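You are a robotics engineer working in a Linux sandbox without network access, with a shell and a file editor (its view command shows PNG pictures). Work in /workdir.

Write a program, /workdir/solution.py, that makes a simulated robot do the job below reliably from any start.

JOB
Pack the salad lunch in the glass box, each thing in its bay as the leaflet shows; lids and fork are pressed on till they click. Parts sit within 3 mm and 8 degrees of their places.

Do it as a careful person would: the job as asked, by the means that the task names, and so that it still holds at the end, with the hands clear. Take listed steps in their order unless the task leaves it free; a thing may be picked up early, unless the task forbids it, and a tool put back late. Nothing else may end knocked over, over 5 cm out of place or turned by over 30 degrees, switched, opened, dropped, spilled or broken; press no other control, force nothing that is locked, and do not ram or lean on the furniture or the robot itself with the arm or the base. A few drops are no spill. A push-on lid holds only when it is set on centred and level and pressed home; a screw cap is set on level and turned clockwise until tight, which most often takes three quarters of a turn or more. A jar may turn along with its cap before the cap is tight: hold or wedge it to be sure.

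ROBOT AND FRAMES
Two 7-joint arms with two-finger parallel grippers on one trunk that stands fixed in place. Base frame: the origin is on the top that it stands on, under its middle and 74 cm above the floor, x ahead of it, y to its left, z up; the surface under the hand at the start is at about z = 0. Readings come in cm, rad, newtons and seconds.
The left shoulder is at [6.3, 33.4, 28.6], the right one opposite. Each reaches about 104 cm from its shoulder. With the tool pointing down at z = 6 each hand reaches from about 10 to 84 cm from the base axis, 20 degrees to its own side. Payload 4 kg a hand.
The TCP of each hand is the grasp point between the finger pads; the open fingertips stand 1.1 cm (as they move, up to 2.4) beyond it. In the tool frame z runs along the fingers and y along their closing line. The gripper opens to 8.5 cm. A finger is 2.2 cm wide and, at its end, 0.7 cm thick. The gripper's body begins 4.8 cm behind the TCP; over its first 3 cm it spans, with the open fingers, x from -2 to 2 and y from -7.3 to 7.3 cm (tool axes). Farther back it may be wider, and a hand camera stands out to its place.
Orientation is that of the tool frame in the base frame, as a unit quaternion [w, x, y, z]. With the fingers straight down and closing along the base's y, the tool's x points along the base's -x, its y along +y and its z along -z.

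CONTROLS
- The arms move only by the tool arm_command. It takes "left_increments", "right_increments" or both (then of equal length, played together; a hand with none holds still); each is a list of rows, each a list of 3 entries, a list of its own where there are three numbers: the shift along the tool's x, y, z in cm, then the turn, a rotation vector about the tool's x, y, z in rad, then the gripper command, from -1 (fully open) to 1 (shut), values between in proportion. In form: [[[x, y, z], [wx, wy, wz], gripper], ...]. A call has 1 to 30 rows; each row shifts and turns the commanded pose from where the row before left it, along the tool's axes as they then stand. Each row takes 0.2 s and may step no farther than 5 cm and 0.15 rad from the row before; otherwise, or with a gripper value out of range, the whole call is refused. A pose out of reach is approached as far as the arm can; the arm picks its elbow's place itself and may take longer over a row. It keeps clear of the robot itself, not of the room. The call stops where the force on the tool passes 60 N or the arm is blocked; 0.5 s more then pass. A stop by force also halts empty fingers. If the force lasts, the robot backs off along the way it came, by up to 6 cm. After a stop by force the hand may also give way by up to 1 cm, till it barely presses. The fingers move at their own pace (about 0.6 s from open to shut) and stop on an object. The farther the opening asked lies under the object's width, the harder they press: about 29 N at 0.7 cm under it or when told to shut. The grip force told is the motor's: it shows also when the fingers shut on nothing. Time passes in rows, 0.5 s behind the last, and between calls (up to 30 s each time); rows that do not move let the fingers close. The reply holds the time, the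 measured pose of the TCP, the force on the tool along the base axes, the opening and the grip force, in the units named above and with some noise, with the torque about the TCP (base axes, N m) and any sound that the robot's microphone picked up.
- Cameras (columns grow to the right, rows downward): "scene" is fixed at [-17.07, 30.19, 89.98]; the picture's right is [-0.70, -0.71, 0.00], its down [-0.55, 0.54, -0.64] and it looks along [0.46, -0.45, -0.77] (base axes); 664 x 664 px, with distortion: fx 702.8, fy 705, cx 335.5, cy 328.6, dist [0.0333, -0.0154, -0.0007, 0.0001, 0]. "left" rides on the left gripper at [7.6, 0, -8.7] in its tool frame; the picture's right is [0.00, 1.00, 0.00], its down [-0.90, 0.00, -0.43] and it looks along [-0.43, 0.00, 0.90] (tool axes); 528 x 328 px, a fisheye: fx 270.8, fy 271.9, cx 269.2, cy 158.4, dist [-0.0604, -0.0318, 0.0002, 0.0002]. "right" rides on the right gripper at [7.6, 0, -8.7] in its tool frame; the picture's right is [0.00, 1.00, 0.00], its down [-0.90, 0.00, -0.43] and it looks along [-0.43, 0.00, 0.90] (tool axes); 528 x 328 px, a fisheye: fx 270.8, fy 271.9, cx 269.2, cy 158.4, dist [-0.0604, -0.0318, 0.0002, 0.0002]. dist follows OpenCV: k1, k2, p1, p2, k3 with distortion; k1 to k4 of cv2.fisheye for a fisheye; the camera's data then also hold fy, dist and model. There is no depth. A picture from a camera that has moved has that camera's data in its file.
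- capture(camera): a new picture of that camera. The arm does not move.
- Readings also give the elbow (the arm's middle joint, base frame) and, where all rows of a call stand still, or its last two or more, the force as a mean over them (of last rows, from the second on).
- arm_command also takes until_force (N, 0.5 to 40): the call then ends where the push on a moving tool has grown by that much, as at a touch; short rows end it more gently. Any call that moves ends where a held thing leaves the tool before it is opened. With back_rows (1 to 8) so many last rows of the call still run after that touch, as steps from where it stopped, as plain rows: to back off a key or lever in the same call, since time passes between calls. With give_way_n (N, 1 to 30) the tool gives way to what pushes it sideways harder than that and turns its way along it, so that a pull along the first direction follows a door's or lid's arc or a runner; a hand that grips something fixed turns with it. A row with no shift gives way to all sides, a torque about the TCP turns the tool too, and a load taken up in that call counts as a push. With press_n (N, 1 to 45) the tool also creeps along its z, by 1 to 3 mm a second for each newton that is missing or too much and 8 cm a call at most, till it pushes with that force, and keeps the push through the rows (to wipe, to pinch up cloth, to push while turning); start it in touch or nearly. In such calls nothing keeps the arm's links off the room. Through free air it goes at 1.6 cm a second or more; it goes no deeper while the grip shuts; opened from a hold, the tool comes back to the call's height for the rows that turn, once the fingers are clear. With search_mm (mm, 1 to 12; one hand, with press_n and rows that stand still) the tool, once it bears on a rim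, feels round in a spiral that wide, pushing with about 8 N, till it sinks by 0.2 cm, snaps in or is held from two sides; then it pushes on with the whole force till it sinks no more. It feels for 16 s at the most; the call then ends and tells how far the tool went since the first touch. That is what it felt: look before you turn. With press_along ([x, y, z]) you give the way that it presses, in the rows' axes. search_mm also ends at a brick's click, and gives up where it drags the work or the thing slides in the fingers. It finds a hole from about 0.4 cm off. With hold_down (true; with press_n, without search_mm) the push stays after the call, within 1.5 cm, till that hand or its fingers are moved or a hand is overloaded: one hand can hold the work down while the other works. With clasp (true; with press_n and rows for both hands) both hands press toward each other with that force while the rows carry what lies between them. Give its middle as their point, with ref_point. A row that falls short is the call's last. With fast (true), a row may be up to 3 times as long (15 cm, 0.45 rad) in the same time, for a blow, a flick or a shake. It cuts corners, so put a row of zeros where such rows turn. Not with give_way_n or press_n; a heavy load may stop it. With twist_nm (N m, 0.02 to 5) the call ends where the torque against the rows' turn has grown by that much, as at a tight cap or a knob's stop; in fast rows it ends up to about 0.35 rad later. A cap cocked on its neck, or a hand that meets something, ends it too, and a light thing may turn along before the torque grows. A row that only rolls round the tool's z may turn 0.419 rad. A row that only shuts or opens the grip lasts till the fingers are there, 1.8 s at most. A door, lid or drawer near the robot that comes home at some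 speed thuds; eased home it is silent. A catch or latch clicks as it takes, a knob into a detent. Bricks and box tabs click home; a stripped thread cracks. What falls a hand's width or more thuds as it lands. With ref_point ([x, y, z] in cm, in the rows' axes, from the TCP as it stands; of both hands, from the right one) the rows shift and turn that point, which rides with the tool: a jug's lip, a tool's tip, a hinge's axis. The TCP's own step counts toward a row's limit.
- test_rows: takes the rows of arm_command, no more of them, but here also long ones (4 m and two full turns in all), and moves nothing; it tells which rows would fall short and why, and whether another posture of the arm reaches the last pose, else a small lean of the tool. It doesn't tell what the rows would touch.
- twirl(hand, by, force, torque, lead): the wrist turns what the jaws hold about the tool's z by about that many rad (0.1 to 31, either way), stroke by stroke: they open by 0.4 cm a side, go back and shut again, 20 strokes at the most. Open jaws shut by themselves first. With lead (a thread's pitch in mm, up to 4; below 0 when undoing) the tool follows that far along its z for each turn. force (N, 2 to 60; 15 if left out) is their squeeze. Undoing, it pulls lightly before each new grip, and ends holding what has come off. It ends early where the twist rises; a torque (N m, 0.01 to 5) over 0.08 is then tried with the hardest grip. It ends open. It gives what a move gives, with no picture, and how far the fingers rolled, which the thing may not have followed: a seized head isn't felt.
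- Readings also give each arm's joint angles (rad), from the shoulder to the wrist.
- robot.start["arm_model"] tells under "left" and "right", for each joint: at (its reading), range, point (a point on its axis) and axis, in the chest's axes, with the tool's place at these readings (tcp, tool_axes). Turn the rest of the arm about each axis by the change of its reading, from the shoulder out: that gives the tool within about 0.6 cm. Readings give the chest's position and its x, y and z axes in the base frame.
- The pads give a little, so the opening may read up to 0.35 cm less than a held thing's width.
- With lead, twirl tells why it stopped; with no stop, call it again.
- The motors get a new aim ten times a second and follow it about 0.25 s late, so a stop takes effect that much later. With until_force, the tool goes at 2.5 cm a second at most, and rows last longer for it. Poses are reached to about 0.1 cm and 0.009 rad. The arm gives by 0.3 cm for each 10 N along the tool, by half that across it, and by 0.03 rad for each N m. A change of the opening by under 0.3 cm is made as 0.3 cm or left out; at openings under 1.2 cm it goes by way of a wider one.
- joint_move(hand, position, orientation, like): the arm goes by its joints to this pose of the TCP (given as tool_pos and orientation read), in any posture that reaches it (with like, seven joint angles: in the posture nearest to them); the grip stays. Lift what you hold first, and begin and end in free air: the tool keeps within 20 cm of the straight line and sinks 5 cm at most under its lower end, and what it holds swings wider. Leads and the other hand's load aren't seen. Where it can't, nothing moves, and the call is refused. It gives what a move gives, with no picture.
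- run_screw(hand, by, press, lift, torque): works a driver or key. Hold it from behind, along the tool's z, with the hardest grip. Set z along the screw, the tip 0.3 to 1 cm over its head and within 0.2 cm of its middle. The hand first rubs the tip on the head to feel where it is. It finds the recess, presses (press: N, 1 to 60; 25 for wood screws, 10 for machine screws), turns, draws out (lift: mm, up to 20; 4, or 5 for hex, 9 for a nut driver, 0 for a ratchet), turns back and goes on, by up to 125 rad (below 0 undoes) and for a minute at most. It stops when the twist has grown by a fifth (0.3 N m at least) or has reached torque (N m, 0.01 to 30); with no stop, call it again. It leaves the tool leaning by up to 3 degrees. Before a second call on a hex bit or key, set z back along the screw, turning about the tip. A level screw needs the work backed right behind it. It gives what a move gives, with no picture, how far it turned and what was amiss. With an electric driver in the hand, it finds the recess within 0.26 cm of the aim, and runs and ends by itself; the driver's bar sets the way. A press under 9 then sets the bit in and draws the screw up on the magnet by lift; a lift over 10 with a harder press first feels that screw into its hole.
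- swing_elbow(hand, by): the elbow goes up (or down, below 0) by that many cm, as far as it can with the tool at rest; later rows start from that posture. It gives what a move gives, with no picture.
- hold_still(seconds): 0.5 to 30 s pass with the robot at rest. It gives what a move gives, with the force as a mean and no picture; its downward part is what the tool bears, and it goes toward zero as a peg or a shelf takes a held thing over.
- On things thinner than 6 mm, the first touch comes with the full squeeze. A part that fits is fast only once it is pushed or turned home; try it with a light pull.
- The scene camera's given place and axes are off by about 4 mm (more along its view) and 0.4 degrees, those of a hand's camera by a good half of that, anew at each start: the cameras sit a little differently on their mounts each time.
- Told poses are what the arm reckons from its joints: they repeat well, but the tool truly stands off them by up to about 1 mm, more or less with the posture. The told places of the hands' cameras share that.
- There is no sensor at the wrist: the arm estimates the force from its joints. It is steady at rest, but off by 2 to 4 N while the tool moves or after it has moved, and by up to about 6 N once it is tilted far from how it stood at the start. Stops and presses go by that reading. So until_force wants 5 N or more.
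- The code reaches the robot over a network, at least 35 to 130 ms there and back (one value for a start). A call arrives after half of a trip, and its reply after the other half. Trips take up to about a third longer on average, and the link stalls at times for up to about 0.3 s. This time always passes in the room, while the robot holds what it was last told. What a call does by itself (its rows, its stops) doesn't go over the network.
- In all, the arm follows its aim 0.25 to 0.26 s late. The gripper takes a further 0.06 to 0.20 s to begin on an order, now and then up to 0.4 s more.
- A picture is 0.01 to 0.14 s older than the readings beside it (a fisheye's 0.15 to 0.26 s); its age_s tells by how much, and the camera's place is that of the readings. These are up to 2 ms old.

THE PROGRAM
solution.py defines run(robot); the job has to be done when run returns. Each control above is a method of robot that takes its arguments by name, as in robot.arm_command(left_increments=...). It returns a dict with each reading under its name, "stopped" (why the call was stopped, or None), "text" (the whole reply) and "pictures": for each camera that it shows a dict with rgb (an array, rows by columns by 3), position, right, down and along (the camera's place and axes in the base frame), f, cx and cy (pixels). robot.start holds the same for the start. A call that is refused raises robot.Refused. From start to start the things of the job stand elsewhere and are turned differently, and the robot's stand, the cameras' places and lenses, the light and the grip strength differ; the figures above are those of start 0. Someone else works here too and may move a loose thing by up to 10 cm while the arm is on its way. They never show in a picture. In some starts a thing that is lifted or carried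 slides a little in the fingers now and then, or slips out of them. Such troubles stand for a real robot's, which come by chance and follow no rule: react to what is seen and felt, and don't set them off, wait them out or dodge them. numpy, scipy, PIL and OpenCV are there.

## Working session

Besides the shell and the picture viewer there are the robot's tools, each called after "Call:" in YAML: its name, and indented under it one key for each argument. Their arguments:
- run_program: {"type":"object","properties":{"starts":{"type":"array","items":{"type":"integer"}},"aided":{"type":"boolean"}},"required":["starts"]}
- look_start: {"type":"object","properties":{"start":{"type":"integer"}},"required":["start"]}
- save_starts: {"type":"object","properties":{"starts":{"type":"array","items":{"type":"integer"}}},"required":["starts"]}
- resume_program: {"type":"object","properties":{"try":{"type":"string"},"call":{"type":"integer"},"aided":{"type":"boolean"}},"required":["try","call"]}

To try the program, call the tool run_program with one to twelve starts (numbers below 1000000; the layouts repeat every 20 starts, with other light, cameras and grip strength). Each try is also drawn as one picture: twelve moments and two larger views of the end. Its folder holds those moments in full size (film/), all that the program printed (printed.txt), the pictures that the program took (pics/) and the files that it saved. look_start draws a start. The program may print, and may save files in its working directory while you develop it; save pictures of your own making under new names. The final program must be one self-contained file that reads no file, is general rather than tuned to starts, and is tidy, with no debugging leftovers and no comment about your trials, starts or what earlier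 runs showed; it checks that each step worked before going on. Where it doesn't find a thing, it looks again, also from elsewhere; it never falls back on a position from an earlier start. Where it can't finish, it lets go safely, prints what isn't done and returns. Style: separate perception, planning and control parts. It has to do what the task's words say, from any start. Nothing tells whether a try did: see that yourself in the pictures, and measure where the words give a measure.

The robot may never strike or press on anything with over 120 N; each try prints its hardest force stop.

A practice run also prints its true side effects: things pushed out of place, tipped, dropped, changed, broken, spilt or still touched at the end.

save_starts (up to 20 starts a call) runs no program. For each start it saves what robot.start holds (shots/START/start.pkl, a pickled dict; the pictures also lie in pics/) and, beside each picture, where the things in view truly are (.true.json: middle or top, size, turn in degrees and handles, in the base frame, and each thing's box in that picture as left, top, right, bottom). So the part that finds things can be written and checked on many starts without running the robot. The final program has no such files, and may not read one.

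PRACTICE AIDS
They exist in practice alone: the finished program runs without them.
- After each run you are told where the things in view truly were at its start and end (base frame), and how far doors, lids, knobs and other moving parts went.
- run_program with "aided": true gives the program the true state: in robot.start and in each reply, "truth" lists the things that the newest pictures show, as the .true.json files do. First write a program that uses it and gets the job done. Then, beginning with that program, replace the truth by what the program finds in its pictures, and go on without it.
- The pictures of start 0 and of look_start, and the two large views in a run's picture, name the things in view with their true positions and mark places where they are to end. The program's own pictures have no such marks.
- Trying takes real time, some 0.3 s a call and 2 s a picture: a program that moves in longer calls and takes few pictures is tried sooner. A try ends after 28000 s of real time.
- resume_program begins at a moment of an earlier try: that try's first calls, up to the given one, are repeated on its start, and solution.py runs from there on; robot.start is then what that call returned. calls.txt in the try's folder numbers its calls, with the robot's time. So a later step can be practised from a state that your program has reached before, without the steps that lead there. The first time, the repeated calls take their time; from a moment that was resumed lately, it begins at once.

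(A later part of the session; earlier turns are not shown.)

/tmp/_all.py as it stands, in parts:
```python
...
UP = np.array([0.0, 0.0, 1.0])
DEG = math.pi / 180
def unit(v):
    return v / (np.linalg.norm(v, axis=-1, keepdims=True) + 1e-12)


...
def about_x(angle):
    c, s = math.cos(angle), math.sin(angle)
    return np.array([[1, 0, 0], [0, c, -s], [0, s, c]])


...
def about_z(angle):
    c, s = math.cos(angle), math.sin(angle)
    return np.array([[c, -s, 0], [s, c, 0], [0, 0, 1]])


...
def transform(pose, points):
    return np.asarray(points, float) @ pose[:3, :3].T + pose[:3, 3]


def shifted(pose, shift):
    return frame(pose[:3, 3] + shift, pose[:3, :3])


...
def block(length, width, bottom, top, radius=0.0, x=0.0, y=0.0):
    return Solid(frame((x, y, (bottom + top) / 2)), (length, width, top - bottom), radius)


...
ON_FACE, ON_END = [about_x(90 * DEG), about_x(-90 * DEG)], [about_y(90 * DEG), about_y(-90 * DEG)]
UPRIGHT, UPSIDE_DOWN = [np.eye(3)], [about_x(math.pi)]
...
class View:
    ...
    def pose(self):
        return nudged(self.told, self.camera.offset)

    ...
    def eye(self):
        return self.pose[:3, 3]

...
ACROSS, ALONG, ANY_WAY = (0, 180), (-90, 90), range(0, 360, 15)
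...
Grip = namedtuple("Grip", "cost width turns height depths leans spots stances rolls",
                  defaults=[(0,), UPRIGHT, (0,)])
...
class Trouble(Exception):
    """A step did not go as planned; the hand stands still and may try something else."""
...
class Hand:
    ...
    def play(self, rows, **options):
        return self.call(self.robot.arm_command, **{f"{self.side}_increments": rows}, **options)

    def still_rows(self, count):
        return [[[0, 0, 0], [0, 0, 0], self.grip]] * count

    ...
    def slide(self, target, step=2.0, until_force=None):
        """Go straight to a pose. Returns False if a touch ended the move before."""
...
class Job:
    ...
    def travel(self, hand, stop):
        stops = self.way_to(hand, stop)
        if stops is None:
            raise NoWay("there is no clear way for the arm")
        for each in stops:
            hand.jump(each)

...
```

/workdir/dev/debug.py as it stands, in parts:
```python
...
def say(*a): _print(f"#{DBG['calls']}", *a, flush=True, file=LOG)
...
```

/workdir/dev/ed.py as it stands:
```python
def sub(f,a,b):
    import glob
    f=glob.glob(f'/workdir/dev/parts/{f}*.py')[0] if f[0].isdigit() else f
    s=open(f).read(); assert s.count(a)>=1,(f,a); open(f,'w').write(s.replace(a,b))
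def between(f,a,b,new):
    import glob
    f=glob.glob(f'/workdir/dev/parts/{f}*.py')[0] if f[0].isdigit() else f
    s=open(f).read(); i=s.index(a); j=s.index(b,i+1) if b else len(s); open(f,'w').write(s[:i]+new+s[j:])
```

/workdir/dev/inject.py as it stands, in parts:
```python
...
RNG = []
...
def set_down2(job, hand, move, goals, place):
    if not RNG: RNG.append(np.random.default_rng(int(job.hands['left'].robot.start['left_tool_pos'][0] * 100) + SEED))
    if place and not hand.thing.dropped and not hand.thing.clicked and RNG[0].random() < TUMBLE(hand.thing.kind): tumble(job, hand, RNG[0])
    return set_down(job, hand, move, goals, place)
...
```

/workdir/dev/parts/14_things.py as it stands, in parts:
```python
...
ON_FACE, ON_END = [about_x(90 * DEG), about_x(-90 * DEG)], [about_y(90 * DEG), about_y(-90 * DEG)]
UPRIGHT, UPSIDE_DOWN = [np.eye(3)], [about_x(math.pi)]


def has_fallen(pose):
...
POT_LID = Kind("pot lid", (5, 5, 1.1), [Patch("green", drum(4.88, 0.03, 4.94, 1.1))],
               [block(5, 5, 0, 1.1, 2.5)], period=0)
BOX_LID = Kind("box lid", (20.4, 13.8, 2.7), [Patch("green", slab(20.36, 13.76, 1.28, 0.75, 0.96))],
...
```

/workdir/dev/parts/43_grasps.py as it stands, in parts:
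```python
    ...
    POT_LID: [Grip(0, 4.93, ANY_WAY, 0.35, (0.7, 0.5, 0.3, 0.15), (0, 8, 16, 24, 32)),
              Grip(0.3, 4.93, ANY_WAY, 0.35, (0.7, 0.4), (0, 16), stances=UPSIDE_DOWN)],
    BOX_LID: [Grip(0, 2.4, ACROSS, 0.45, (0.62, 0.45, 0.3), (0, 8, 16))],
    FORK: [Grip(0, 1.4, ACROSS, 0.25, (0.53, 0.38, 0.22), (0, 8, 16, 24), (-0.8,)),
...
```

```bash
cd /workdir/dev; cat inject.py inj.sh lib.py; cat parts/23_search.py
```

```text
# practice only: let things fall on the way, to exercise the recovery
_set_down = Job.set_down
RNG = []
def set_down(job, hand, move, goals, place):
    thing = hand.thing
    if not RNG: RNG.append(np.random.default_rng(int(job.hands['left'].robot.start['left_tool_pos'][0] * 100) + SEED))
    rng = RNG[0]
    if place and not thing.dropped and not thing.clicked and rng.random() < DROP(thing.kind) and math.dist(thing.origin[:2, 3], move.goal[:2, 3]) > 3:
        d = (move.drop.high.tool[:3, 3] - hand.aim[:3, 3]) * (1, 1, 0); d *= rng.uniform(.1, 1.0) ** 1.5; n = max(1, int(np.linalg.norm(d) / 3.2) + 1)
        step = (d / n @ hand.aim[:3, :3]).tolist(); op = float(np.clip(1 - 2 * (hand.width + 1.3) / 8.5, -1, 1)); grip = hand.grip
        hand.play([[step, [0, 0, 0], grip]] * max(n - 2, 0) + [[step, [0, 0, 0], op]] * min(n + 1, 3)); hand.aim = hand.pose
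        hand.play([[[0, 0, 0], [0, 0, 0], op]] * 2); hand.play(hand.still_rows(2)); say('INJECTED drop of', thing.kind.name, hand.pose[:3, 3])
        raise Trouble('it slipped out')
    return _set_down(job, hand, move, goals, place)
Job.set_down = set_down
def tumble(job, hand, rng):
    """Tip the thing over in the air above a free spot and let it go."""
    thing = hand.thing; spot = Planner(job.world, thing).resting_poses(np.eye(3))[0][:3, 3]
    for k in range(400):
        lean = rng.choice([-1, 1]) * rng.uniform(*TILT)
        axes = about_z(rng.uniform(0, 6.28)) @ tool_axes(0, lean * DEG); tool = frame((spot[0], spot[1], 15), axes)
        ps = postures(hand.side, tool)
        if ps and clearances(hand.side, ps[0].joints, hand.points(), job.obstacles(hand)).min() > 2.5 and route(hand.side, hand.joints, Stop(tool, ps[0]), hand.points(), job.obstacles(hand)): break
    job.travel(hand, Stop(tool, ps[0])); op = float(np.clip(1 - 2 * (hand.width + 1.3) / 8.5, -1, 1))
    hand.play([[[0, 0, 0], [0, 0, 0], op]] * 4); hand.play(hand.still_rows(2)); say('INJECTED tumble of', thing.kind.name, lean, hand.pose[:3, 3])
    raise Trouble('it slipped out')
TUMBLE = lambda k: 0; TILT = (85, 125)
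def set_down2(job, hand, move, goals, place):
    if not RNG: RNG.append(np.random.default_rng(int(job.hands['left'].robot.start['left_tool_pos'][0] * 100) + SEED))
    if place and not hand.thing.dropped and not hand.thing.clicked and RNG[0].random() < TUMBLE(hand.thing.kind): tumble(job, hand, RNG[0])
    return set_down(job, hand, move, goals, place)
Job.set_down = set_down2
#!/bin/bash
# inj.sh 'python lines'
cd /workdir/dev; (cat parts/[0-9]*.py debug.py inject.py; echo "SEED=0"; echo "$1") > ../solution.py; python3 -m py_compile ../solution.py
import glob, pickle, sys, os, time
_src=''.join(open(f).read() for f in sorted(glob.glob('/workdir/dev/parts/[0-9]*.py')))
open('/tmp/_all.py','w').write(_src)
exec(compile(_src,'/tmp/_all.py','exec'))
np.set_printoptions(precision=3,suppress=True,linewidth=200)
def load(n):
    d=pickle.load(open(f'/workdir/dev/data/{n}.pkl','rb')); cams={s:Camera() for s in SIDES}; vs=[]
    for e in d['log']:
        v=View(e['pic'],cams[e['side']],e['tool'],e['opening']); v.label=e['label']; v.side=e['side']; vs.append(v)
        ps=postures(v.side,v.tool)
        if ps and v.label=='survey': v.covers=[Cover(q,None) for q in arm_solids(v.side,ps[0].joints)[:4]]
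    T={}
    for t in d['truth']: T.setdefault(t['name'],[]).append(t)
    return vs,cams,T
def tpose(t):
    c=t['centre']; return level(c[0],c[1],c[2]-t['size'][2]/2,t['yaw']*DEG)
def ortho(v,pose,xr,yr,res,img=None):
    xs=np.arange(xr[0],xr[1],1/res); ys=np.arange(yr[1],yr[0],-1/res)
    P=transform(pose,np.stack(np.broadcast_arrays(xs[None,:],ys[:,None],0.),-1)); uv=v.project(P).astype(np.float32)
    return cv2.remap(v.rgb if img is None else img,uv[...,0],uv[...,1],cv2.INTER_CUBIC)
def mont(ims,cols,f='/tmp/m.png',labels=None):
    ims=[np.ascontiguousarray(np.clip(i if i.ndim==3 else np.dstack([i]*3),0,255).astype(np.uint8)) for i in ims]
    h=max(i.shape[0] for i in ims)+2;w=max(i.shape[1] for i in ims)+2
    M=np.zeros((h*((len(ims)+cols-1)//cols),w*cols,3),np.uint8)
    for k,i in enumerate(ims):
        if labels: cv2.putText(i,str(labels[k]),(3,12),0,.42,(255,0,255),1)
        M[k//cols*h:k//cols*h+i.shape[0],k%cols*w:k%cols*w+i.shape[1]]=i
    cv2.imwrite(f,M[:,:,::-1])
def crop(v,p,r,size,img=None):
    uv=v.project(np.array(p,float)); s=size/(2*r)
    return cv2.warpAffine(v.rgb if img is None else img,np.array([[s,0,size/2-s*uv[0]],[0,s,size/2-s*uv[1]]]),(size,size),flags=cv2.INTER_CUBIC)
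KIND={'glass lunch box':BOX,'long divider':LONG_DIVIDER,'short divider':SHORT_DIVIDER,'lettuce chunk':LETTUCE,'boiled egg half':EGG,'dressing pot':DRESSING,'bacon pot':BACON,'pot lid':POT_LID,'lunch box lid':BOX_LID,'travel fork':FORK}
def ready(n,cal=True,keep=None):
    vs,cams,T=load(n); T['_box']={}
    for s in SIDES:
        cams[s].balance([v for v in vs if v.side==s and v.label=='survey'])
        if cal: T['_box'][s]=calibrate(cams[s],tpose(T['glass lunch box'][0]),[v for v in vs if v.side==s and v.label=='box'],[])
    for v in vs: v.layers={}
    if keep: vs=[v for v in vs if v.label in keep]
    return vs,cams,T
def tcovers(T,me):
    return [Cover(s.placed(tpose(t)),KIND[k].patches[0].material) for k in KIND if k!='glass lunch box' for t in T[k] if t is not me for s in KIND[k].solids]
def draw(v,kind,pose,r=None,size=240,covers=[],gain=1):
    mid=transform(pose,kind.middle); uv=v.project(mid)
    if r is None: r=1.25*abs(v.project(transform(pose,kind.hull))-uv).max()
    im=np.clip(crop(v,mid,r,size)*float(gain),0,255).astype(np.uint8); s=size/(2*r)
    for p in kind.patches_at(pose):
        e=find_edges(p,pose,v,covers,2)
        if e is None: continue
        for q,o,w in zip(v.project(e.points),e.offsets,e.strengths):
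            x,y=((q-uv)*s+size/2).round().astype(int); g=w*math.exp(-(o/1.1)**2)
            cv2.circle(im,(x,y),1,(0,0,255) if g>.5 else (255,0,0),-1)
    return im


# =============================================================================================
# Perception: finding things
# =============================================================================================

CELL = 0.5
CELLS = np.stack(np.meshgrid(np.arange(-8, 62, CELL), np.arange(-66, 66, CELL), 0.0, indexing="ij"), -1)[:, :, 0]
IN_REACH = (np.linalg.norm(CELLS, axis=-1) < 72) & (abs(CELLS[..., 1]) < 58) & (CELLS[..., 0] > -5)
POT_DISC = cv2.getStructuringElement(cv2.MORPH_ELLIPSE, (13, 13))
GOOD_FIT, FAIR_FIT, POOR_FIT, WELL_SEEN = 0.42, 0.33, 0.25, 30
STILL = np.array([0.15, 0.15, 1e-3, 1e-4, 1e-4, 0.015])
RESTING = np.array([3, 3, 1e-3, 1e-4, 1e-4, 0.5])
FALLEN = np.array([3, 3, 0.05, 1e-4, 1e-4, 0.5])
LOOSE = np.array([3, 3, 1.0, 0.35, 0.35, 0.5])


def marks_on_cells(view, material, cells):
    """How much each cell looks like a material. Pale things are small, bright or creamy spots."""
    layer = view.sample(view.layer(material), view.project(cells))
    if material != "pale":
        return layer[..., 3]
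    brightness = np.log(layer[..., 0])
    creaminess = cv2.GaussianBlur(layer[..., 2] / layer[..., 0], (0, 0), 1)
    brighter, creamier = (cv2.morphologyEx(each, cv2.MORPH_TOPHAT, POT_DISC) for each in (brightness, creaminess))
    return layer[..., 3] * np.maximum(ramp(brighter, 0.05, 0.2), ramp(creamier, 0.03, 0.1))


def evidence(material, height, views, covers):
    """Per cell of the table: how much it looks like the material, and how well it has been seen."""
    cells, total, weight = CELLS + UP * height, np.zeros(CELLS.shape[:2]), np.zeros(CELLS.shape[:2])
    for view in views:
        steepness = unit(view.eye - cells)[..., 2]
        seen = view.shows(cells) & (steepness > 0.55)
        for cover in covers + view.covers:
            seen[seen] = ~cover.solid.hides(view.eye, cells[seen], behind=True)
        weight += seen * steepness ** 6
        total += seen * steepness ** 6 * marks_on_cells(view, material, cells)
    return total / (weight + 1e-6), np.minimum(weight / 0.1, 1)


def stencil(marks, yaw):
    """A thing's marks as seen from above, and the band round them, both on cells."""
    radius = int(max(abs(mark[:, :2]).max() for mark in marks) * 1.45 / CELL) + 7
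    inside = np.zeros((2 * radius + 1,) * 2, np.uint8)
    for mark in marks:
        cells = (mark @ about_z(yaw).T)[:, 1::-1] / CELL + radius
        cv2.fillConvexPoly(inside, cv2.convexHull(np.rint(cells * 16).astype(np.int32)), 1, shift=4)
    distance = cv2.distanceTransform(1 - inside, cv2.DIST_L2, 5) * CELL
    band = (distance > 1.2) & (distance < 2.6)
    return inside / inside.sum(), band / band.sum()


def candidates(kind, views, covers, count, lying=False):
    """The places (x, y, yaw) at which the views look most like a thing of this kind."""
    marks = [patch.corners for patch in kind.patches if patch.material == kind.material]
    material, height = kind.material, np.vstack(marks)[:, 2].mean() + (0 if kind in FIXTURES else 0.6)
    if lying:
        material, corners, _ = kind.fallen_patches[0]
        marks = [transform(kind.resting(0, 0, 0.6, kind.falls[0]), corners)]
        height = max(marks[0][:, 2].mean(), 1.5)
    likeness, seen = evidence(material, height, views, covers)
    yaws = np.arange(0, kind.period, min(1.0 / kind.size[0], 0.3)) if kind.period else [0.0]
    if kind is LEAFLET:
        yaws = [yaw for yaw in yaws if math.sin(yaw) < -0.8]
    scores = np.array([cv2.filter2D(seen * (likeness - 0.2), -1, inside) - 1.2 * cv2.filter2D(seen * likeness, -1, band)
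                       for inside, band in (stencil(marks, yaw) for yaw in yaws)])
    best, found = scores.max(0) * IN_REACH, []
    while len(found) < count and best.max() > 0.02:
        cell = np.unravel_index(best.argmax(), best.shape)
        found.append((*CELLS[cell][:2], yaws[scores[:, cell[0], cell[1]].argmax()]))
        best[np.linalg.norm(CELLS - CELLS[cell], axis=-1) < 3] = 0
    return found


def best_views(views, point, count):
    """The nearest and steepest of the views that show a point."""
    showing = [view for view in views if view.shows(point)]
    return sorted(showing, key=lambda view: np.linalg.norm(view.eye - point) / unit(view.eye - point)[2] ** 2)[:count]


def unexplained(view, material, covers):
    """Per pixel: 1 where it shows the material, -1 where not, and 0 where something known is."""
    free = view.clear.copy()
    for cover in covers:
        corners = cover.solid.corners()
        if ((corners - view.eye) @ view.pose[:3, 2]).min() > 1:
            cv2.fillConvexPoly(free, cv2.convexHull(np.rint(view.project(corners)).astype(np.int32)), 0)
    return cv2.GaussianBlur((2 * view.layer(material)[..., 3] - 1) * free, (0, 0), 1.5)


def tumbled_poses(kind, x, y, floor, views, covers, count=6):
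    """Poses, at any slant, in which a flat thing fills a patch of its colour. Found by hill climbing."""
    across = 1 + int(kind.size[2] > kind.size[1])
    spans, rng = np.eye(3)[[0, across]] * kind.size / 2, np.random.default_rng(0)
    grid = np.array(list(itertools.product(np.linspace(-1, 1, 7), (-1, 0, 1))))
    rim = np.array([(a, b) for a in np.linspace(-0.9, 0.9, 5) for b in (-1, 1)]
                   + [(a, b) for a in (-1, 1) for b in (-0.7, 0, 0.7)])
    halves = kind.size[[0, across]] / 2
    points = np.vstack([grid * (1 - 0.35 / halves), rim * (1 + (abs(rim) == 1) * 0.7 / halves)]) @ spans
    weights = np.r_[np.full(len(grid), 1 / len(grid)), np.full(len(rim), -0.7 / len(rim))]
    maps = [unexplained(view, kind.material, covers) for view in views]

    def merits(places, turns):
        placed = places[:, None] + points @ turns.as_matrix().transpose(0, 2, 1)
        sunk = np.maximum(floor - 0.2 - placed[:, :len(grid), 2].min(1), 0)
        fills = [view.sample(each, view.project(placed)) @ weights for view, each in zip(views, maps)]
        return np.mean(fills, 0) - sunk

    number, kept, brood = 4000, 48, 16
    places = (x, y, floor) + rng.uniform((-3, -3, 0), (3, 3, 2 + kind.size[0] / 4), (number, 3))
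    rolls = rng.uniform(-math.pi / 2, math.pi / 2, number) if across == 2 else rng.normal(0, 0.25, number)
    turns = Rotation.from_euler("xyz", np.c_[rolls, rng.normal(0, 0.25, number), rng.uniform(0, math.pi, number)])
    best = np.argsort(-merits(places, turns))[:kept]
    for stride in np.geomspace(0.9, 0.15, 12):
        steps = rng.normal(0, stride, (kept * brood, 6)) * (np.arange(kept * brood) % brood > 0)[:, None]
        best = np.repeat(best, brood)
        places = places[best] + steps[:, :3]
        turns = turns[best] * Rotation.from_rotvec(steps[:, 3:] / (3, halves[0], halves[0]))
        scores = merits(places, turns)
        best = np.arange(kept) * brood + scores.reshape(kept, brood).argmax(1)
    return [frame(places[index], turns[index].as_matrix()) @ frame(-kind.middle)
            for index in best[np.argsort(-scores[best])][:count]]


def shows_yolk(pose, views):
    """Whether there is yolk where an egg in this pose would have it."""
    spot = transform(pose, oval_outline(1.6, 1.6, 2.3, -0.2))
    return max(view.sample(view.layer("yolk"), view.project(spot)[None])[..., 3].mean() for view in views) > 0.3


def settle(kind, x, y, yaw, supports, views, covers):
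    """The best fit near a place, out of all the ways in which the thing may lie there."""
    views = best_views(views, np.array([x, y, 2.0]), 4)
    if not views:
        return Fit(level(x, y, 0, yaw), 0.0, 0)
    covers = covers_near(covers, kind, level(x, y, 0), views)

    def best(starts, spread):
        spread = spread * (1, 1, 1, 0.02 if kind is FORK else 1, 1, 1)
        for keep in (3, 1):
            fits = sorted((fit(kind, pose, views, covers, spread) for pose in starts), key=lambda found: -found.score)
            starts = [found.pose for found in fits[:keep]]
        return fits[0]

    flat = best([kind.resting(x, y, z, about_z(yaw + turn)) for z in supports for turn in kind.turns], RESTING)
    if kind in FIXTURES:
        return flat
    options, floor, large = [(flat, 0.0)], min(supports), kind.size[0] > 8
    if flat.score < 0.85:
        if large:
            starts = tumbled_poses(kind, x, y, floor, views, covers) if flat.score < 0.65 else []
        else:
            leans = [rotation((0.35, 0.7)[way % 2] * about_z(way * 36 * DEG)[:, 0]) for way in range(10)]
            starts = [kind.resting(x, y, floor, lean @ about_z(yaw + turn))
                      for lean in leans for turn in kind.turns[:4]]
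        tilted = best([flat.pose, *starts], LOOSE)
        tilted = best([tilted.pose @ level(0, 0, 0, turn) for turn in kind.turns], LOOSE)
        marked = len(supports) > 1 and tilt_of(tilted.pose) * kind.size[0] > 0.65
        options.append((tilted, -0.04 if marked or has_fallen(tilted.pose) else -0.15))
        if large:
            (x, y, _), yaw = transform(tilted.pose, kind.middle), yaw_of(tilted.pose)
    if flat.score < 0.7 and kind.falls:
        starts = [kind.resting(x, y, z, about_z(yaw + turn * DEG) @ fall) for fall in kind.falls
                  for z in supports for turn in range(0, 1 if large else 360, 30)]
        fallen = best(starts, FALLEN)
        options.append((fallen, 0.0 if large else -0.05))
        if not large and fallen.score > POOR_FIT:
            options.append((best([fallen.pose], LOOSE), -0.2))

    def merit(option):
        found, bonus = option
        sunk = transform(found.pose, kind.hull)[:, 2].min() < floor - 0.35
        wrong_face = kind is EGG and found.pose[2, 2] * (1 if shows_yolk(flat.pose, views) else -1) < -0.5
        return found.score + (-0.3 if sunk else bonus) - wrong_face

    return max(options, key=merit)[0]


def refit(kind, pose, views, covers, spread, reaches, riders=()):
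    """A fit near a pose that is well known. The ends of a divider show too little to move it by."""
    return fit(kind, pose, views, covers, np.r_[0.01, spread[1:]] if kind in DIVIDERS else spread, reaches, riders)


def end_to_end(kind, found, views, covers):
    """The sides of a slender thing hardly tell where it ends, so it is tried at steps along them."""
    if kind.size[0] < 6 * kind.size[1]:
        return found
    starts = [found.pose @ level(shift, 0, 0) for shift in (-1.8, -0.9, 0.9, 1.8)]
    others = [fit(kind, pose, views, covers, RESTING * (1, 1, 1, 1, 1, 0.1)) for pose in starts]
    return max([found] + others, key=lambda each: each.score)


def taper(pose, view):
    """By how much the radius of a lying pot grows with each cm along its axis, going by its sides."""
    middle, axis = transform(pose, BACON.middle), pose[:3, 2]
    across = unit(np.cross(axis, view.eye - middle))
    along, slopes = np.linspace(-1.3, 1.3, 27), np.linspace(-0.2, 0.2, 21)
    radii = np.arange(1.65, 2.45, 0.035)[:, None] + slopes[:, None, None] * along
    found = []
    for side in (-1, 1):
        pixels = view.project(middle + along[:, None] * axis + side * radii[..., None] * across)
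        lines = np.array([view.sample(view.layer("glass"), each).mean(1)[:, :3] for each in pixels])
        found.append(slopes[((lines[:, 2:] - lines[:, :-2]) ** 2).sum((1, 2)).argmax()])
    return np.mean(found)


def mottle(view, points):
    """How much the brightness varies along rows of points, as a share of itself."""
    brightness = view.sample(view.layer("glass"), view.project(points))[..., 0]
    return float(np.median(brightness.std(1) / brightness.mean(1)))


def rib_at_bottom(pose, views):
    """The long divider's rib starts at its top edge and stops short of the other one."""
    votes = []
    for view in views:
        facing = unit(view.eye - transform(pose, LONG_DIVIDER.middle)) @ pose[:3, 1]
        rows = np.array([[(x, math.copysign(0.3, facing), z) for x in np.linspace(-1, 1, 25)] for z in (0.5, 0.7, 0.9)])
        bottom, top = (mottle(view, transform(pose, rows + UP * rise)) for rise in (0, 3.4))
        votes.append(facing ** 2 * (bottom - top))
    return sum(votes) > 0


def hollow_on_top(pose, views):
    """The top of a pot lid is plain; its underside shows a rim."""
    spokes = np.stack([oval_outline(width, width, 1.1, steps=24) for width in np.linspace(2.6, 4.3, 12)], 1)
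    return np.mean([mottle(view, transform(pose, spokes)) for view in views]) > 0.06


def leaf_patterns(pose, views):
    """The fine pattern on the upper cut face of the lettuce, set square, as each of the views shows it."""
    x, y = np.meshgrid(np.arange(-2.4, 2.41, 0.08), np.arange(-2.1, 2.11, 0.08))
    points = transform(pose, np.stack([x, y, np.full_like(x, 3.8)], -1))
    faces = [np.log(view.sample(view.smooth[..., 1], view.project(points)) + 10) for view in views]
    return [face - cv2.GaussianBlur(face, (0, 0), 4) for face in faces]


def mirrored(patterns, known):
    """Whether patterns are more like the mirror images of the known ones than like these themselves."""
    def likeness(step):
        return np.mean([cv2.matchTemplate(pattern, other[5:-5, 5:-5][:, ::step].copy(), cv2.TM_CCOEFF_NORMED).max()
                        for pattern in patterns for other in known])
    return likeness(-1) > likeness(1) + 0.1


def lettuce_way_round(pose, views, top):
    """The lettuce's core is paler than its rim, and its lower cut face mirrors the known top."""
    if abs(pose[2, 2]) < 0.8:
        return pose
    if pose[2, 2] < 0:
        pose = LETTUCE.turned(pose, about_y(math.pi))
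    rim, core = (transform(pose, oval_outline(2.6, 0.8, 3.8, steps=12) + (0, y, 0)) for y in (1.2, -1.0))
    if sum(view.hue_at(rim) - view.hue_at(core) for view in views) < 0:
        pose = pose @ level(0, 0, 0, math.pi)
    return LETTUCE.turned(pose, about_y(math.pi)) if top and mirrored(leaf_patterns(pose, views), top) else pose


def right_way_round(kind, pose, views, lettuce_top):
    """Settle what the outline leaves open about how a thing lies."""
    views = [view for view in views if view.shows(transform(pose, kind.middle))]
    flipped = kind.turned(pose, about_x(math.pi))
    if kind is LETTUCE:
        return lettuce_way_round(pose, views, lettuce_top)
    if kind in POTS and has_fallen(pose) and sum(np.clip(taper(pose, view), -0.06, 0.06) for view in views) < 0:
        middle = transform(pose, kind.middle)
        return fit(kind, frame(middle) @ level(0, 0, 0, math.pi) @ frame(-middle) @ pose, views, [], FALLEN).pose
    if kind is SHORT_DIVIDER and pose[2, 2] < 0:
        return flipped
    if kind is LONG_DIVIDER and tilt_of(pose) > 8 * DEG and rib_at_bottom(pose, views):
        return flipped
    if kind is POT_LID and hollow_on_top(pose, views):
        return flipped
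    return pose


def share_in_sight(kind, pose, views, covers):
    """How much of a thing's outline is not hidden behind others."""
    views = best_views(views, transform(pose, kind.middle), 4)
    seen, whole = (fit(kind, pose, views, each, STILL, (2,)).count for each in (covers, []))
    return seen / max(whole, 1)


def centred(kind, held, planned):
    """How a thing sits in the tool frame once the pads have squared it up between them."""
    middle = transform(held, kind.middle)
    pitch = rotation_vector(held[:3, :3] @ planned[:3, :3].T)[1]
    axes = about_y(pitch) @ planned[:3, :3]
    return frame(middle * (1, 0, 1) - axes @ kind.middle, axes)
```

```bash
cd /workdir/dev; cat >> inject.py <<'EOF'
OVER = lambda k: 0
def set_down3(job, hand, move, goals, place):
    if not RNG: RNG.append(np.random.default_rng(int(job.hands['left'].robot.start['left_tool_pos'][0] * 100) + SEED))
    rng, thing = RNG[0], hand.thing
    if place and not thing.dropped and not thing.clicked and math.dist(thing.origin[:2, 3], move.goal[:2, 3]) > 3 and rng.random() < OVER(thing.kind):
        job.travel(hand, move.drop.high)
        spot = transform(job.world.box.pose, (rng.uniform(-8, 8), rng.uniform(-5, 5), 0)); way = unit((spot - thing.origin[:3, 3]) * (1, 1, 0))
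        now = transform(hand.pose @ hand.held, thing.kind.middle)
        hand.slide(shifted(hand.aim, (spot - now) * (1, 1, 0) - way * 6.5 + UP * rng.uniform(0, 5)))
        step = (way * 2.2 @ hand.aim[:3, :3]).tolist(); op = float(np.clip(1 - 2 * (hand.width + 1.3) / 8.5, -1, 1))
        hand.play([[step, [0, 0, 0], hand.grip]] + [[step, [0, 0, 0], op]] * 3); hand.aim = hand.pose
        hand.play([[[0, 0, 0], [0, 0, 0], op]] * 2); hand.play(hand.still_rows(2)); say('INJECTED drop of', thing.kind.name, hand.pose[:3, 3])
        raise Trouble('it slipped out')
    return set_down2(job, hand, move, goals, place)
Job.set_down = set_down3
EOF
cat > /tmp/e.py <<'EOF'
from ed import *
sub('14','''[block(5, 5, 0, 1.1, 2.5)], period=0)''','''[block(5, 5, 0, 1.1, 2.5)], period=0, falls=ON_FACE[:1])''')
sub('43','''              Grip(0.3, 4.93, ANY_WAY, 0.35, (0.7, 0.4), (0, 16), stances=UPSIDE_DOWN)],
''','''              Grip(0.3, 4.93, ANY_WAY, 0.35, (0.7, 0.4), (0, 16), stances=UPSIDE_DOWN),
              Grip(0.6, 4.93, ANY_WAY, 0.0, (0.5,), (45, 58, 90), stances=UPRIGHT + UPSIDE_DOWN),
              Grip(3.0, 1.1, ACROSS, 2.2, (1.0, 0.6, 0.3), (0,), stances=ON_RIM)],
''')
sub('14','''UPRIGHT, UPSIDE_DOWN = [np.eye(3)], [about_x(math.pi)]
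''','''UPRIGHT, UPSIDE_DOWN = [np.eye(3)], [about_x(math.pi)]
ON_RIM = [about_x(90 * DEG) @ about_z(turn * DEG) for turn in range(0, 360, 20)]
''')
EOF
python3 - < /tmp/e.py; ./inj.sh 'DROP=lambda k: 0; OVER=lambda k: k is POT_LID; del LEAFLET_STEPS[9:]; ATTEMPTS=7'
```

```text
(no output)
```

Call:
run_program:
  starts: [2,5,6,9,12,15,17,18]
  aided: true

```text
start 2: the program ran to its end; ended at 1294 s after 593 calls; force stops 0; side effects: none; picture: runs/037_start2/film.png
truly, at the start (base frame, cm): glass lunch box middle [28.9, 10.5, 3.2], turned -90.0 degrees; long divider middle [33.9, 49.1, 3.6], turned 2.0 degrees; short divider middle [34.1, 43.8, 3.6], turned 2.0 degrees; short divider middle [34.4, 38.5, 3.6], turned 2.0 degrees; lettuce chunk middle [39.4, 27.3, 3.1], turned 83.0 degrees; boiled egg half middle [29.1, 25.9, 2.3], turned -133.0 degrees; dressing pot middle [37.0, -3.7, 2.9], turned 81.0 degrees; bacon pot middle [26.9, -9.2, 2.9], turned -116.0 degrees; pot lid middle [8.4, -16.3, 0.6], turned 154.0 degrees; pot lid middle [28.9, -18.9, 1.8], turned -164.0 degrees; lunch box lid middle [42.9, -26.1, 2.4], turned 92.0 degrees; travel fork middle [23.8, 43.0, 1.7], turned -86.0 degrees; prep board middle [32.4, 38.5, 1.1], turned -88.0 degrees; lunch leaflet middle [59.0, 13.9, 13.3], turned -93.0 degrees; prep board middle [32.9, -18.0, 0.6], turned -93.0 degrees
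truly, at the end (base frame, cm): glass lunch box middle [28.9, 10.5, 3.2], turned -90.0 degrees; long divider middle [28.9, 10.5, 3.1], turned 0.0 degrees; short divider middle [28.9, 5.7, 3.1], turned -90.0 degrees; short divider middle [28.9, 15.4, 3.1], turned -90.0 degrees; lettuce chunk middle [32.2, 15.3, 2.6], turned -91.0 degrees; boiled egg half middle [25.8, 15.3, 1.8], turned -90.0 degrees; dressing pot middle [32.3, 5.7, 2.4], turned -9.0 degrees; bacon pot middle [25.7, 5.6, 2.4], turned -154.0 degrees; pot lid middle [25.7, 5.6, 3.9], turned -72.0 degrees; pot lid middle [32.3, 5.7, 3.9], turned -13.0 degrees; lunch box lid middle [42.9, -26.1, 2.4], turned 92.0 degrees; travel fork middle [23.8, 43.0, 1.7], turned -86.0 degrees; prep board middle [32.4, 38.5, 1.1], turned -88.0 degrees
The lunch is packed.

start 5: the program ran to its end; ended at 1337 s after 601 calls; force stops 0; side effects: none; picture: runs/037_start5/film.png
truly, at the start (base frame, cm): glass lunch box middle [29.5, 5.1, 3.2], turned -180.0 degrees; long divider middle [31.7, 40.6, 3.6], turned -8.0 degrees; short divider middle [30.9, 35.4, 3.6], turned -8.0 degrees; short divider middle [30.2, 30.1, 3.6], turned -8.0 degrees; lettuce chunk middle [26.7, 24.7, 3.1], turned 179.0 degrees; boiled egg half middle [18.7, 21.4, 2.3], turned 98.0 degrees; dressing pot middle [18.1, -11.0, 2.9], turned -90.0 degrees; bacon pot middle [18.1, -18.5, 2.9], turned -90.0 degrees; pot lid middle [18.1, -26.4, 1.8], turned -90.0 degrees; pot lid middle [18.1, -34.6, 1.8], turned -90.0 degrees; lunch box lid middle [34.5, -31.0, 2.6], turned 12.0 degrees; travel fork middle [20.6, 36.5, 1.7], turned -96.0 degrees; lunch leaflet middle [54.0, 2.8, 13.3], turned -89.0 degrees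; prep board middle [26.9, -23.0, 0.6], turned -90.0 degrees; prep board middle [28.2, 30.5, 1.1], turned -98.0 degrees
truly, at the end (base frame, cm): glass lunch box middle [29.5, 5.1, 3.2], turned -180.0 degrees; long divider middle [29.5, 5.1, 3.1], turned -90.0 degrees; short divider middle [24.6, 5.0, 3.1], turned 0.0 degrees; short divider middle [34.3, 5.1, 3.1], turned 0.0 degrees; lettuce chunk middle [34.3, 1.9, 2.6], turned 179.0 degrees; boiled egg half middle [34.4, 8.3, 1.8], turned -180.0 degrees; dressing pot middle [24.7, 1.8, 2.4], turned 18.0 degrees; pot lid middle [24.7, 1.8, 3.9], turned -25.0 degrees; pot lid middle [24.7, 8.3, 3.9], turned -55.0 degrees; lunch box lid middle [34.5, -31.0, 2.6], turned 12.0 degrees; travel fork middle [20.6, 36.5, 1.7], turned -96.0 degrees
The lunch is packed.

start 6: the program ran to its end; ended at 1619 s after 703 calls; force stops 0; side effects: none; picture: runs/037_start6/film.png
truly, at the start (base frame, cm): glass lunch box middle [27.1, -0.2, 3.2], turned -93.0 degrees; long divider middle [36.8, 39.5, 3.6], turned -5.0 degrees; short divider middle [36.3, 34.2, 3.6], turned -5.0 degrees; short divider middle [35.8, 29.0, 3.6], turned -5.0 degrees; lettuce chunk middle [42.8, 12.8, 2.7], turned -173.0 degrees; boiled egg half middle [38.8, 22.0, 2.3], turned -103.0 degrees; dressing pot middle [23.1, -16.0, 2.9], turned -90.0 degrees; bacon pot middle [23.1, -23.5, 2.9], turned -90.0 degrees; pot lid middle [18.8, -30.7, 1.5], turned -59.0 degrees; pot lid middle [23.1, -39.6, 1.8], turned -90.0 degrees; lunch box lid middle [36.7, -28.0, 2.6], turned -90.0 degrees; travel fork middle [25.9, 34.8, 1.7], turned -93.0 degrees; lunch leaflet middle [58.8, -3.1, 13.3], turned -90.0 degrees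; prep board middle [31.9, -28.0, 0.6], turned -90.0 degrees; prep board middle [33.9, 29.2, 1.1], turned -95.0 degrees
truly, at the end (base frame, cm): glass lunch box middle [27.1, -0.2, 3.2], turned -93.0 degrees; long divider middle [27.1, -0.2, 3.1], turned 177.0 degrees; short divider middle [26.8, -5.0, 3.1], turned -93.0 degrees; short divider middle [27.3, 4.7, 3.1], turned -93.0 degrees; lettuce chunk middle [30.5, 4.5, 2.6], turned -94.0 degrees; boiled egg half middle [24.3, 4.8, 1.8], turned -94.0 degrees; dressing pot middle [30.1, -5.3, 2.4], turned -110.0 degrees; bacon pot middle [23.5, -4.9, 2.4], turned -111.0 degrees; pot lid middle [30.1, -5.3, 3.9], turned -70.0 degrees; pot lid middle [23.5, -4.9, 3.9], turned -15.0 degrees; lunch box lid middle [36.6, -28.0, 2.6], turned -90.0 degrees; travel fork middle [25.9, 34.8, 1.7], turned -93.0 degrees
Giving up, since it slipped out. Not packed: pot lid.

start 9: the program ran to its end; ended at 1228 s after 543 calls; force stops 0; side effects: none; picture: runs/037_start9/film.png
truly, at the start (base frame, cm): glass lunch box middle [29.4, -8.2, 3.2], turned -171.0 degrees; long divider middle [34.4, 28.8, 3.6], turned -2.0 degrees; short divider middle [34.2, 23.5, 3.6], turned -2.0 degrees; short divider middle [34.1, 18.2, 3.6], turned -2.0 degrees; lettuce chunk middle [44.8, 13.3, 2.7], turned -84.0 degrees; boiled egg half middle [23.1, 7.2, 2.3], turned 73.0 degrees; dressing pot middle [23.6, -21.6, 2.4], turned 123.0 degrees; bacon pot middle [23.1, -33.5, 2.9], turned -90.0 degrees; pot lid middle [19.0, -42.2, 1.6], turned 82.0 degrees; pot lid middle [23.1, -49.6, 1.8], turned -90.0 degrees; lunch box lid middle [39.9, -46.4, 2.6], turned -125.0 degrees; travel fork middle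 [23.8, 23.5, 1.7], turned -90.0 degrees; lunch leaflet middle [59.4, -2.1, 13.3], turned -91.0 degrees; prep board middle [31.9, -38.0, 0.6], turned -90.0 degrees; prep board middle [32.1, 18.4, 1.1], turned -92.0 degrees
truly, at the end (base frame, cm): glass lunch box middle [29.4, -8.2, 3.2], turned -171.0 degrees; long divider middle [29.4, -8.2, 3.1], turned -81.0 degrees; short divider middle [24.7, -9.0, 3.1], turned -170.0 degrees; short divider middle [34.2, -7.5, 3.1], turned -170.0 degrees; lettuce chunk middle [34.7, -10.7, 2.6], turned -171.0 degrees; boiled egg half middle [33.7, -4.3, 1.8], turned -170.0 degrees; dressing pot middle [25.4, -12.1, 2.4], turned 125.0 degrees; bacon pot middle [24.1, -5.8, 2.4], turned -67.0 degrees; pot lid middle [16.1, 7.9, 0.6], turned -107.0 degrees; pot lid middle [23.1, -49.6, 1.8], turned -90.0 degrees; lunch box lid middle [39.9, -46.4, 2.6], turned -125.0 degrees; travel fork middle [23.8, 23.5, 1.7], turned -90.0 degrees; prep board middle [31.9, -38.0, 0.6], turned -90.0 degrees
Giving up, since the pot lid cannot be gripped where it is. Not packed: pot lid, pot lid.

start 12: the program ran to its end; ended at 1965 s after 886 calls; force stops 0; side effects: none; picture: runs/037_start12/film.png
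truly, at the start (base frame, cm): glass lunch box middle [22.8, 12.9, 3.2], turned -178.0 degrees; long divider middle [34.8, 47.7, 3.6], turned -2.0 degrees; short divider middle [34.6, 42.4, 3.6], turned -2.0 degrees; short divider middle [34.4, 37.1, 3.6], turned -2.0 degrees; lettuce chunk middle [43.0, 25.7, 3.1], turned 42.0 degrees; boiled egg half middle [24.8, 27.1, 2.3], turned -99.0 degrees; dressing pot middle [40.8, -1.3, 2.3], turned -20.0 degrees; bacon pot middle [22.7, -13.6, 2.9], turned -90.0 degrees; pot lid middle [7.6, -21.6, 0.6], turned 157.0 degrees; pot lid middle [22.7, -29.7, 1.8], turned -90.0 degrees; lunch box lid middle [38.1, -19.3, 2.6], turned 88.0 degrees; travel fork middle [24.2, 42.4, 1.7], turned -90.0 degrees; lunch leaflet middle [60.0, 12.7, 13.3], turned -90.0 degrees; prep board middle [32.4, 37.3, 1.1], turned -92.0 degrees; prep board middle [31.5, -18.1, 0.6], turned -90.0 degrees
truly, at the end (base frame, cm): glass lunch box middle [22.8, 12.9, 3.2], turned -178.0 degrees; long divider middle [22.8, 13.0, 3.1], turned -88.0 degrees; short divider middle [18.0, 12.7, 3.1], turned 2.0 degrees; short divider middle [27.7, 13.1, 3.1], turned 2.0 degrees; lettuce chunk middle [27.8, 9.9, 2.6], turned -178.0 degrees; boiled egg half middle [27.5, 16.2, 1.8], turned -177.0 degrees; dressing pot middle [18.0, 9.6, 2.4], turned -40.0 degrees; bacon pot middle [17.8, 16.1, 2.4], turned -108.0 degrees; pot lid middle [18.0, 9.6, 3.9], turned 9.0 degrees; pot lid middle [17.7, 15.9, 3.9], turned -4.0 degrees; lunch box lid middle [38.1, -19.3, 2.6], turned 88.0 degrees; travel fork middle [24.2, 42.4, 1.7], turned -90.0 degrees; prep board middle [32.4, 37.3, 1.1], turned -92.0 degrees
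Giving up, since it slipped out. Not packed: pot lid.

start 15: the program ran to its end; ended at 1694 s after 740 calls; force stops 0; side effects: none; picture: runs/037_start15/film.png
truly, at the start (base frame, cm): glass lunch box middle [29.0, 11.1, 3.2], turned -98.0 degrees; long divider middle [34.4, 49.4, 3.6], turned -3.0 degrees; short divider middle [34.1, 44.1, 3.6], turned -3.0 degrees; short divider middle [33.8, 38.8, 3.6], turned -3.0 degrees; lettuce chunk middle [30.3, 28.6, 3.1], turned -114.0 degrees; boiled egg half middle [22.8, 31.7, 2.3], turned -105.0 degrees; dressing pot middle [23.1, -6.0, 2.9], turned -90.0 degrees; bacon pot middle [23.1, -13.5, 2.9], turned -90.0 degrees; pot lid middle [15.3, -21.8, 0.6], turned -124.0 degrees; pot lid middle [25.0, -29.7, 1.8], turned -135.0 degrees; lunch box lid middle [36.7, -18.0, 2.6], turned -90.0 degrees; travel fork middle [23.7, 44.3, 1.7], turned -91.0 degrees; prep board middle [31.9, -18.0, 0.6], turned -90.0 degrees; lunch leaflet middle [57.7, 17.6, 13.3], turned -85.0 degrees; prep board middle [31.8, 39.0, 1.1], turned -93.0 degrees
truly, at the end (base frame, cm): glass lunch box middle [29.0, 11.1, 3.2], turned -98.0 degrees; long divider middle [29.0, 11.1, 3.1], turned -8.0 degrees; short divider middle [28.3, 6.3, 3.1], turned -98.0 degrees; short divider middle [29.6, 15.9, 3.1], turned -97.0 degrees; lettuce chunk middle [32.8, 15.4, 2.6], turned -99.0 degrees; boiled egg half middle [26.6, 16.3, 1.8], turned -95.0 degrees; dressing pot middle [31.6, 5.7, 2.4], turned -82.0 degrees; pot lid middle [31.6, 5.7, 3.9], turned -76.0 degrees; pot lid middle [25.2, 6.7, 4.0], turned 148.0 degrees; lunch box lid middle [36.7, -18.0, 2.6], turned -90.0 degrees; travel fork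 middle [23.7, 44.3, 1.7], turned -91.0 degrees; prep board middle [31.8, 39.0, 1.1], turned -93.0 degrees
The lunch is packed.

start 17: the program ran to its end; ended at 1072 s after 482 calls; force stops 0; side effects: none; picture: runs/037_start17/film.png
truly, at the start (base frame, cm): glass lunch box middle [27.7, 9.9, 3.2], turned -86.0 degrees; long divider middle [36.7, 49.2, 3.6], turned -10.0 degrees; short divider middle [35.7, 44.0, 3.6], turned -10.0 degrees; short divider middle [34.8, 38.8, 3.6], turned -10.0 degrees; lettuce chunk middle [44.9, 34.6, 2.8], turned -1.0 degrees; boiled egg half middle [31.3, 27.3, 2.3], turned 38.0 degrees; dressing pot middle [22.6, -5.0, 2.9], turned 115.0 degrees; bacon pot middle [43.2, -8.6, 2.9], turned 131.0 degrees; pot lid middle [19.6, -17.1, 1.8], turned -50.0 degrees; pot lid middle [23.1, -29.6, 1.8], turned -90.0 degrees; lunch box lid middle [40.4, -24.9, 2.5], turned 100.0 degrees; travel fork middle [25.4, 45.4, 1.7], turned -98.0 degrees; lunch leaflet middle [58.9, 9.7, 13.3], turned -92.0 degrees; prep board middle [31.9, -18.0, 0.6], turned -90.0 degrees; prep board middle [32.8, 39.2, 1.1], turned -100.0 degrees
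truly, at the end (base frame, cm): glass lunch box middle [27.7, 9.9, 3.2], turned -86.0 degrees; long divider middle [27.7, 9.9, 3.1], turned 4.0 degrees; short divider middle [28.1, 5.1, 3.1], turned -86.0 degrees; boiled egg half middle [24.2, 14.5, 1.8], turned -86.0 degrees; dressing pot middle [31.4, 5.4, 2.4], turned 76.0 degrees; bacon pot middle [25.1, 4.9, 2.4], turned 57.0 degrees; pot lid middle [24.0, -10.2, 1.8], turned -169.0 degrees; pot lid middle [23.1, -29.6, 1.8], turned -90.0 degrees; lunch box lid middle [40.4, -24.9, 2.5], turned 100.0 degrees; travel fork middle [25.4, 45.4, 1.7], turned -98.0 degrees; prep board middle [32.8, 39.2, 1.1], turned -100.0 degrees
Giving up, since the fingertips met something on their way down. Not packed: pot lid, pot lid.

start 18: the program ran to its end; ended at 1175 s after 460 calls; force stops 0; side effects: none; picture: runs/037_start18/film.png
truly, at the start (base frame, cm): glass lunch box middle [25.3, 4.9, 3.2], turned -142.0 degrees; long divider middle [33.9, 43.5, 3.6], turned 0.0 degrees; short divider middle [33.9, 38.2, 3.6], turned 0.0 degrees; short divider middle [33.9, 32.9, 3.6], turned 0.0 degrees; lettuce chunk middle [45.1, 28.8, 2.7], turned -154.0 degrees; boiled egg half middle [29.4, 27.9, 2.3], turned -170.0 degrees; dressing pot middle [23.1, -11.0, 2.9], turned -90.0 degrees; bacon pot middle [24.4, -17.6, 2.9], turned 72.0 degrees; pot lid middle [18.4, -27.3, 1.4], turned 74.0 degrees; pot lid middle [23.1, -34.6, 1.8], turned -90.0 degrees; lunch box lid middle [42.0, -28.8, 2.6], turned 42.0 degrees; travel fork middle [22.5, 40.7, 1.7], turned -92.0 degrees; lunch leaflet middle [60.5, 12.2, 13.3], turned -90.0 degrees; prep board middle [31.9, -23.0, 0.6], turned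 -90.0 degrees; prep board middle [31.9, 33.0, 1.1], turned -90.0 degrees
truly, at the end (base frame, cm): glass lunch box middle [25.5, 5.1, 3.2], turned -143.0 degrees; long divider middle [25.5, 5.1, 3.1], turned -53.0 degrees; short divider middle [21.6, 2.2, 3.1], turned -143.0 degrees; short divider middle [29.4, 8.1, 3.1], turned 37.0 degrees; lettuce chunk middle [31.2, 5.5, 2.6], turned -144.0 degrees; boiled egg half middle [27.4, 10.5, 1.8], turned -143.0 degrees; dressing pot middle [23.4, -0.3, 2.4], turned -22.0 degrees; bacon pot middle [20.2, 4.5, 2.4], turned -132.0 degrees; pot lid middle [21.6, 5.8, 4.7], turned -90.0 degrees; pot lid middle [23.1, -34.6, 1.8], turned -90.0 degrees; lunch box lid middle [42.0, -28.8, 2.6], turned 42.0 degrees; travel fork middle [22.5, 40.7, 1.7], turned -92.0 degrees; prep board middle [31.9, 33.0, 1.1], turned -90.0 degrees
Giving up, since the pot lid cannot be gripped where it is. Not packed: pot lid, pot lid.
```

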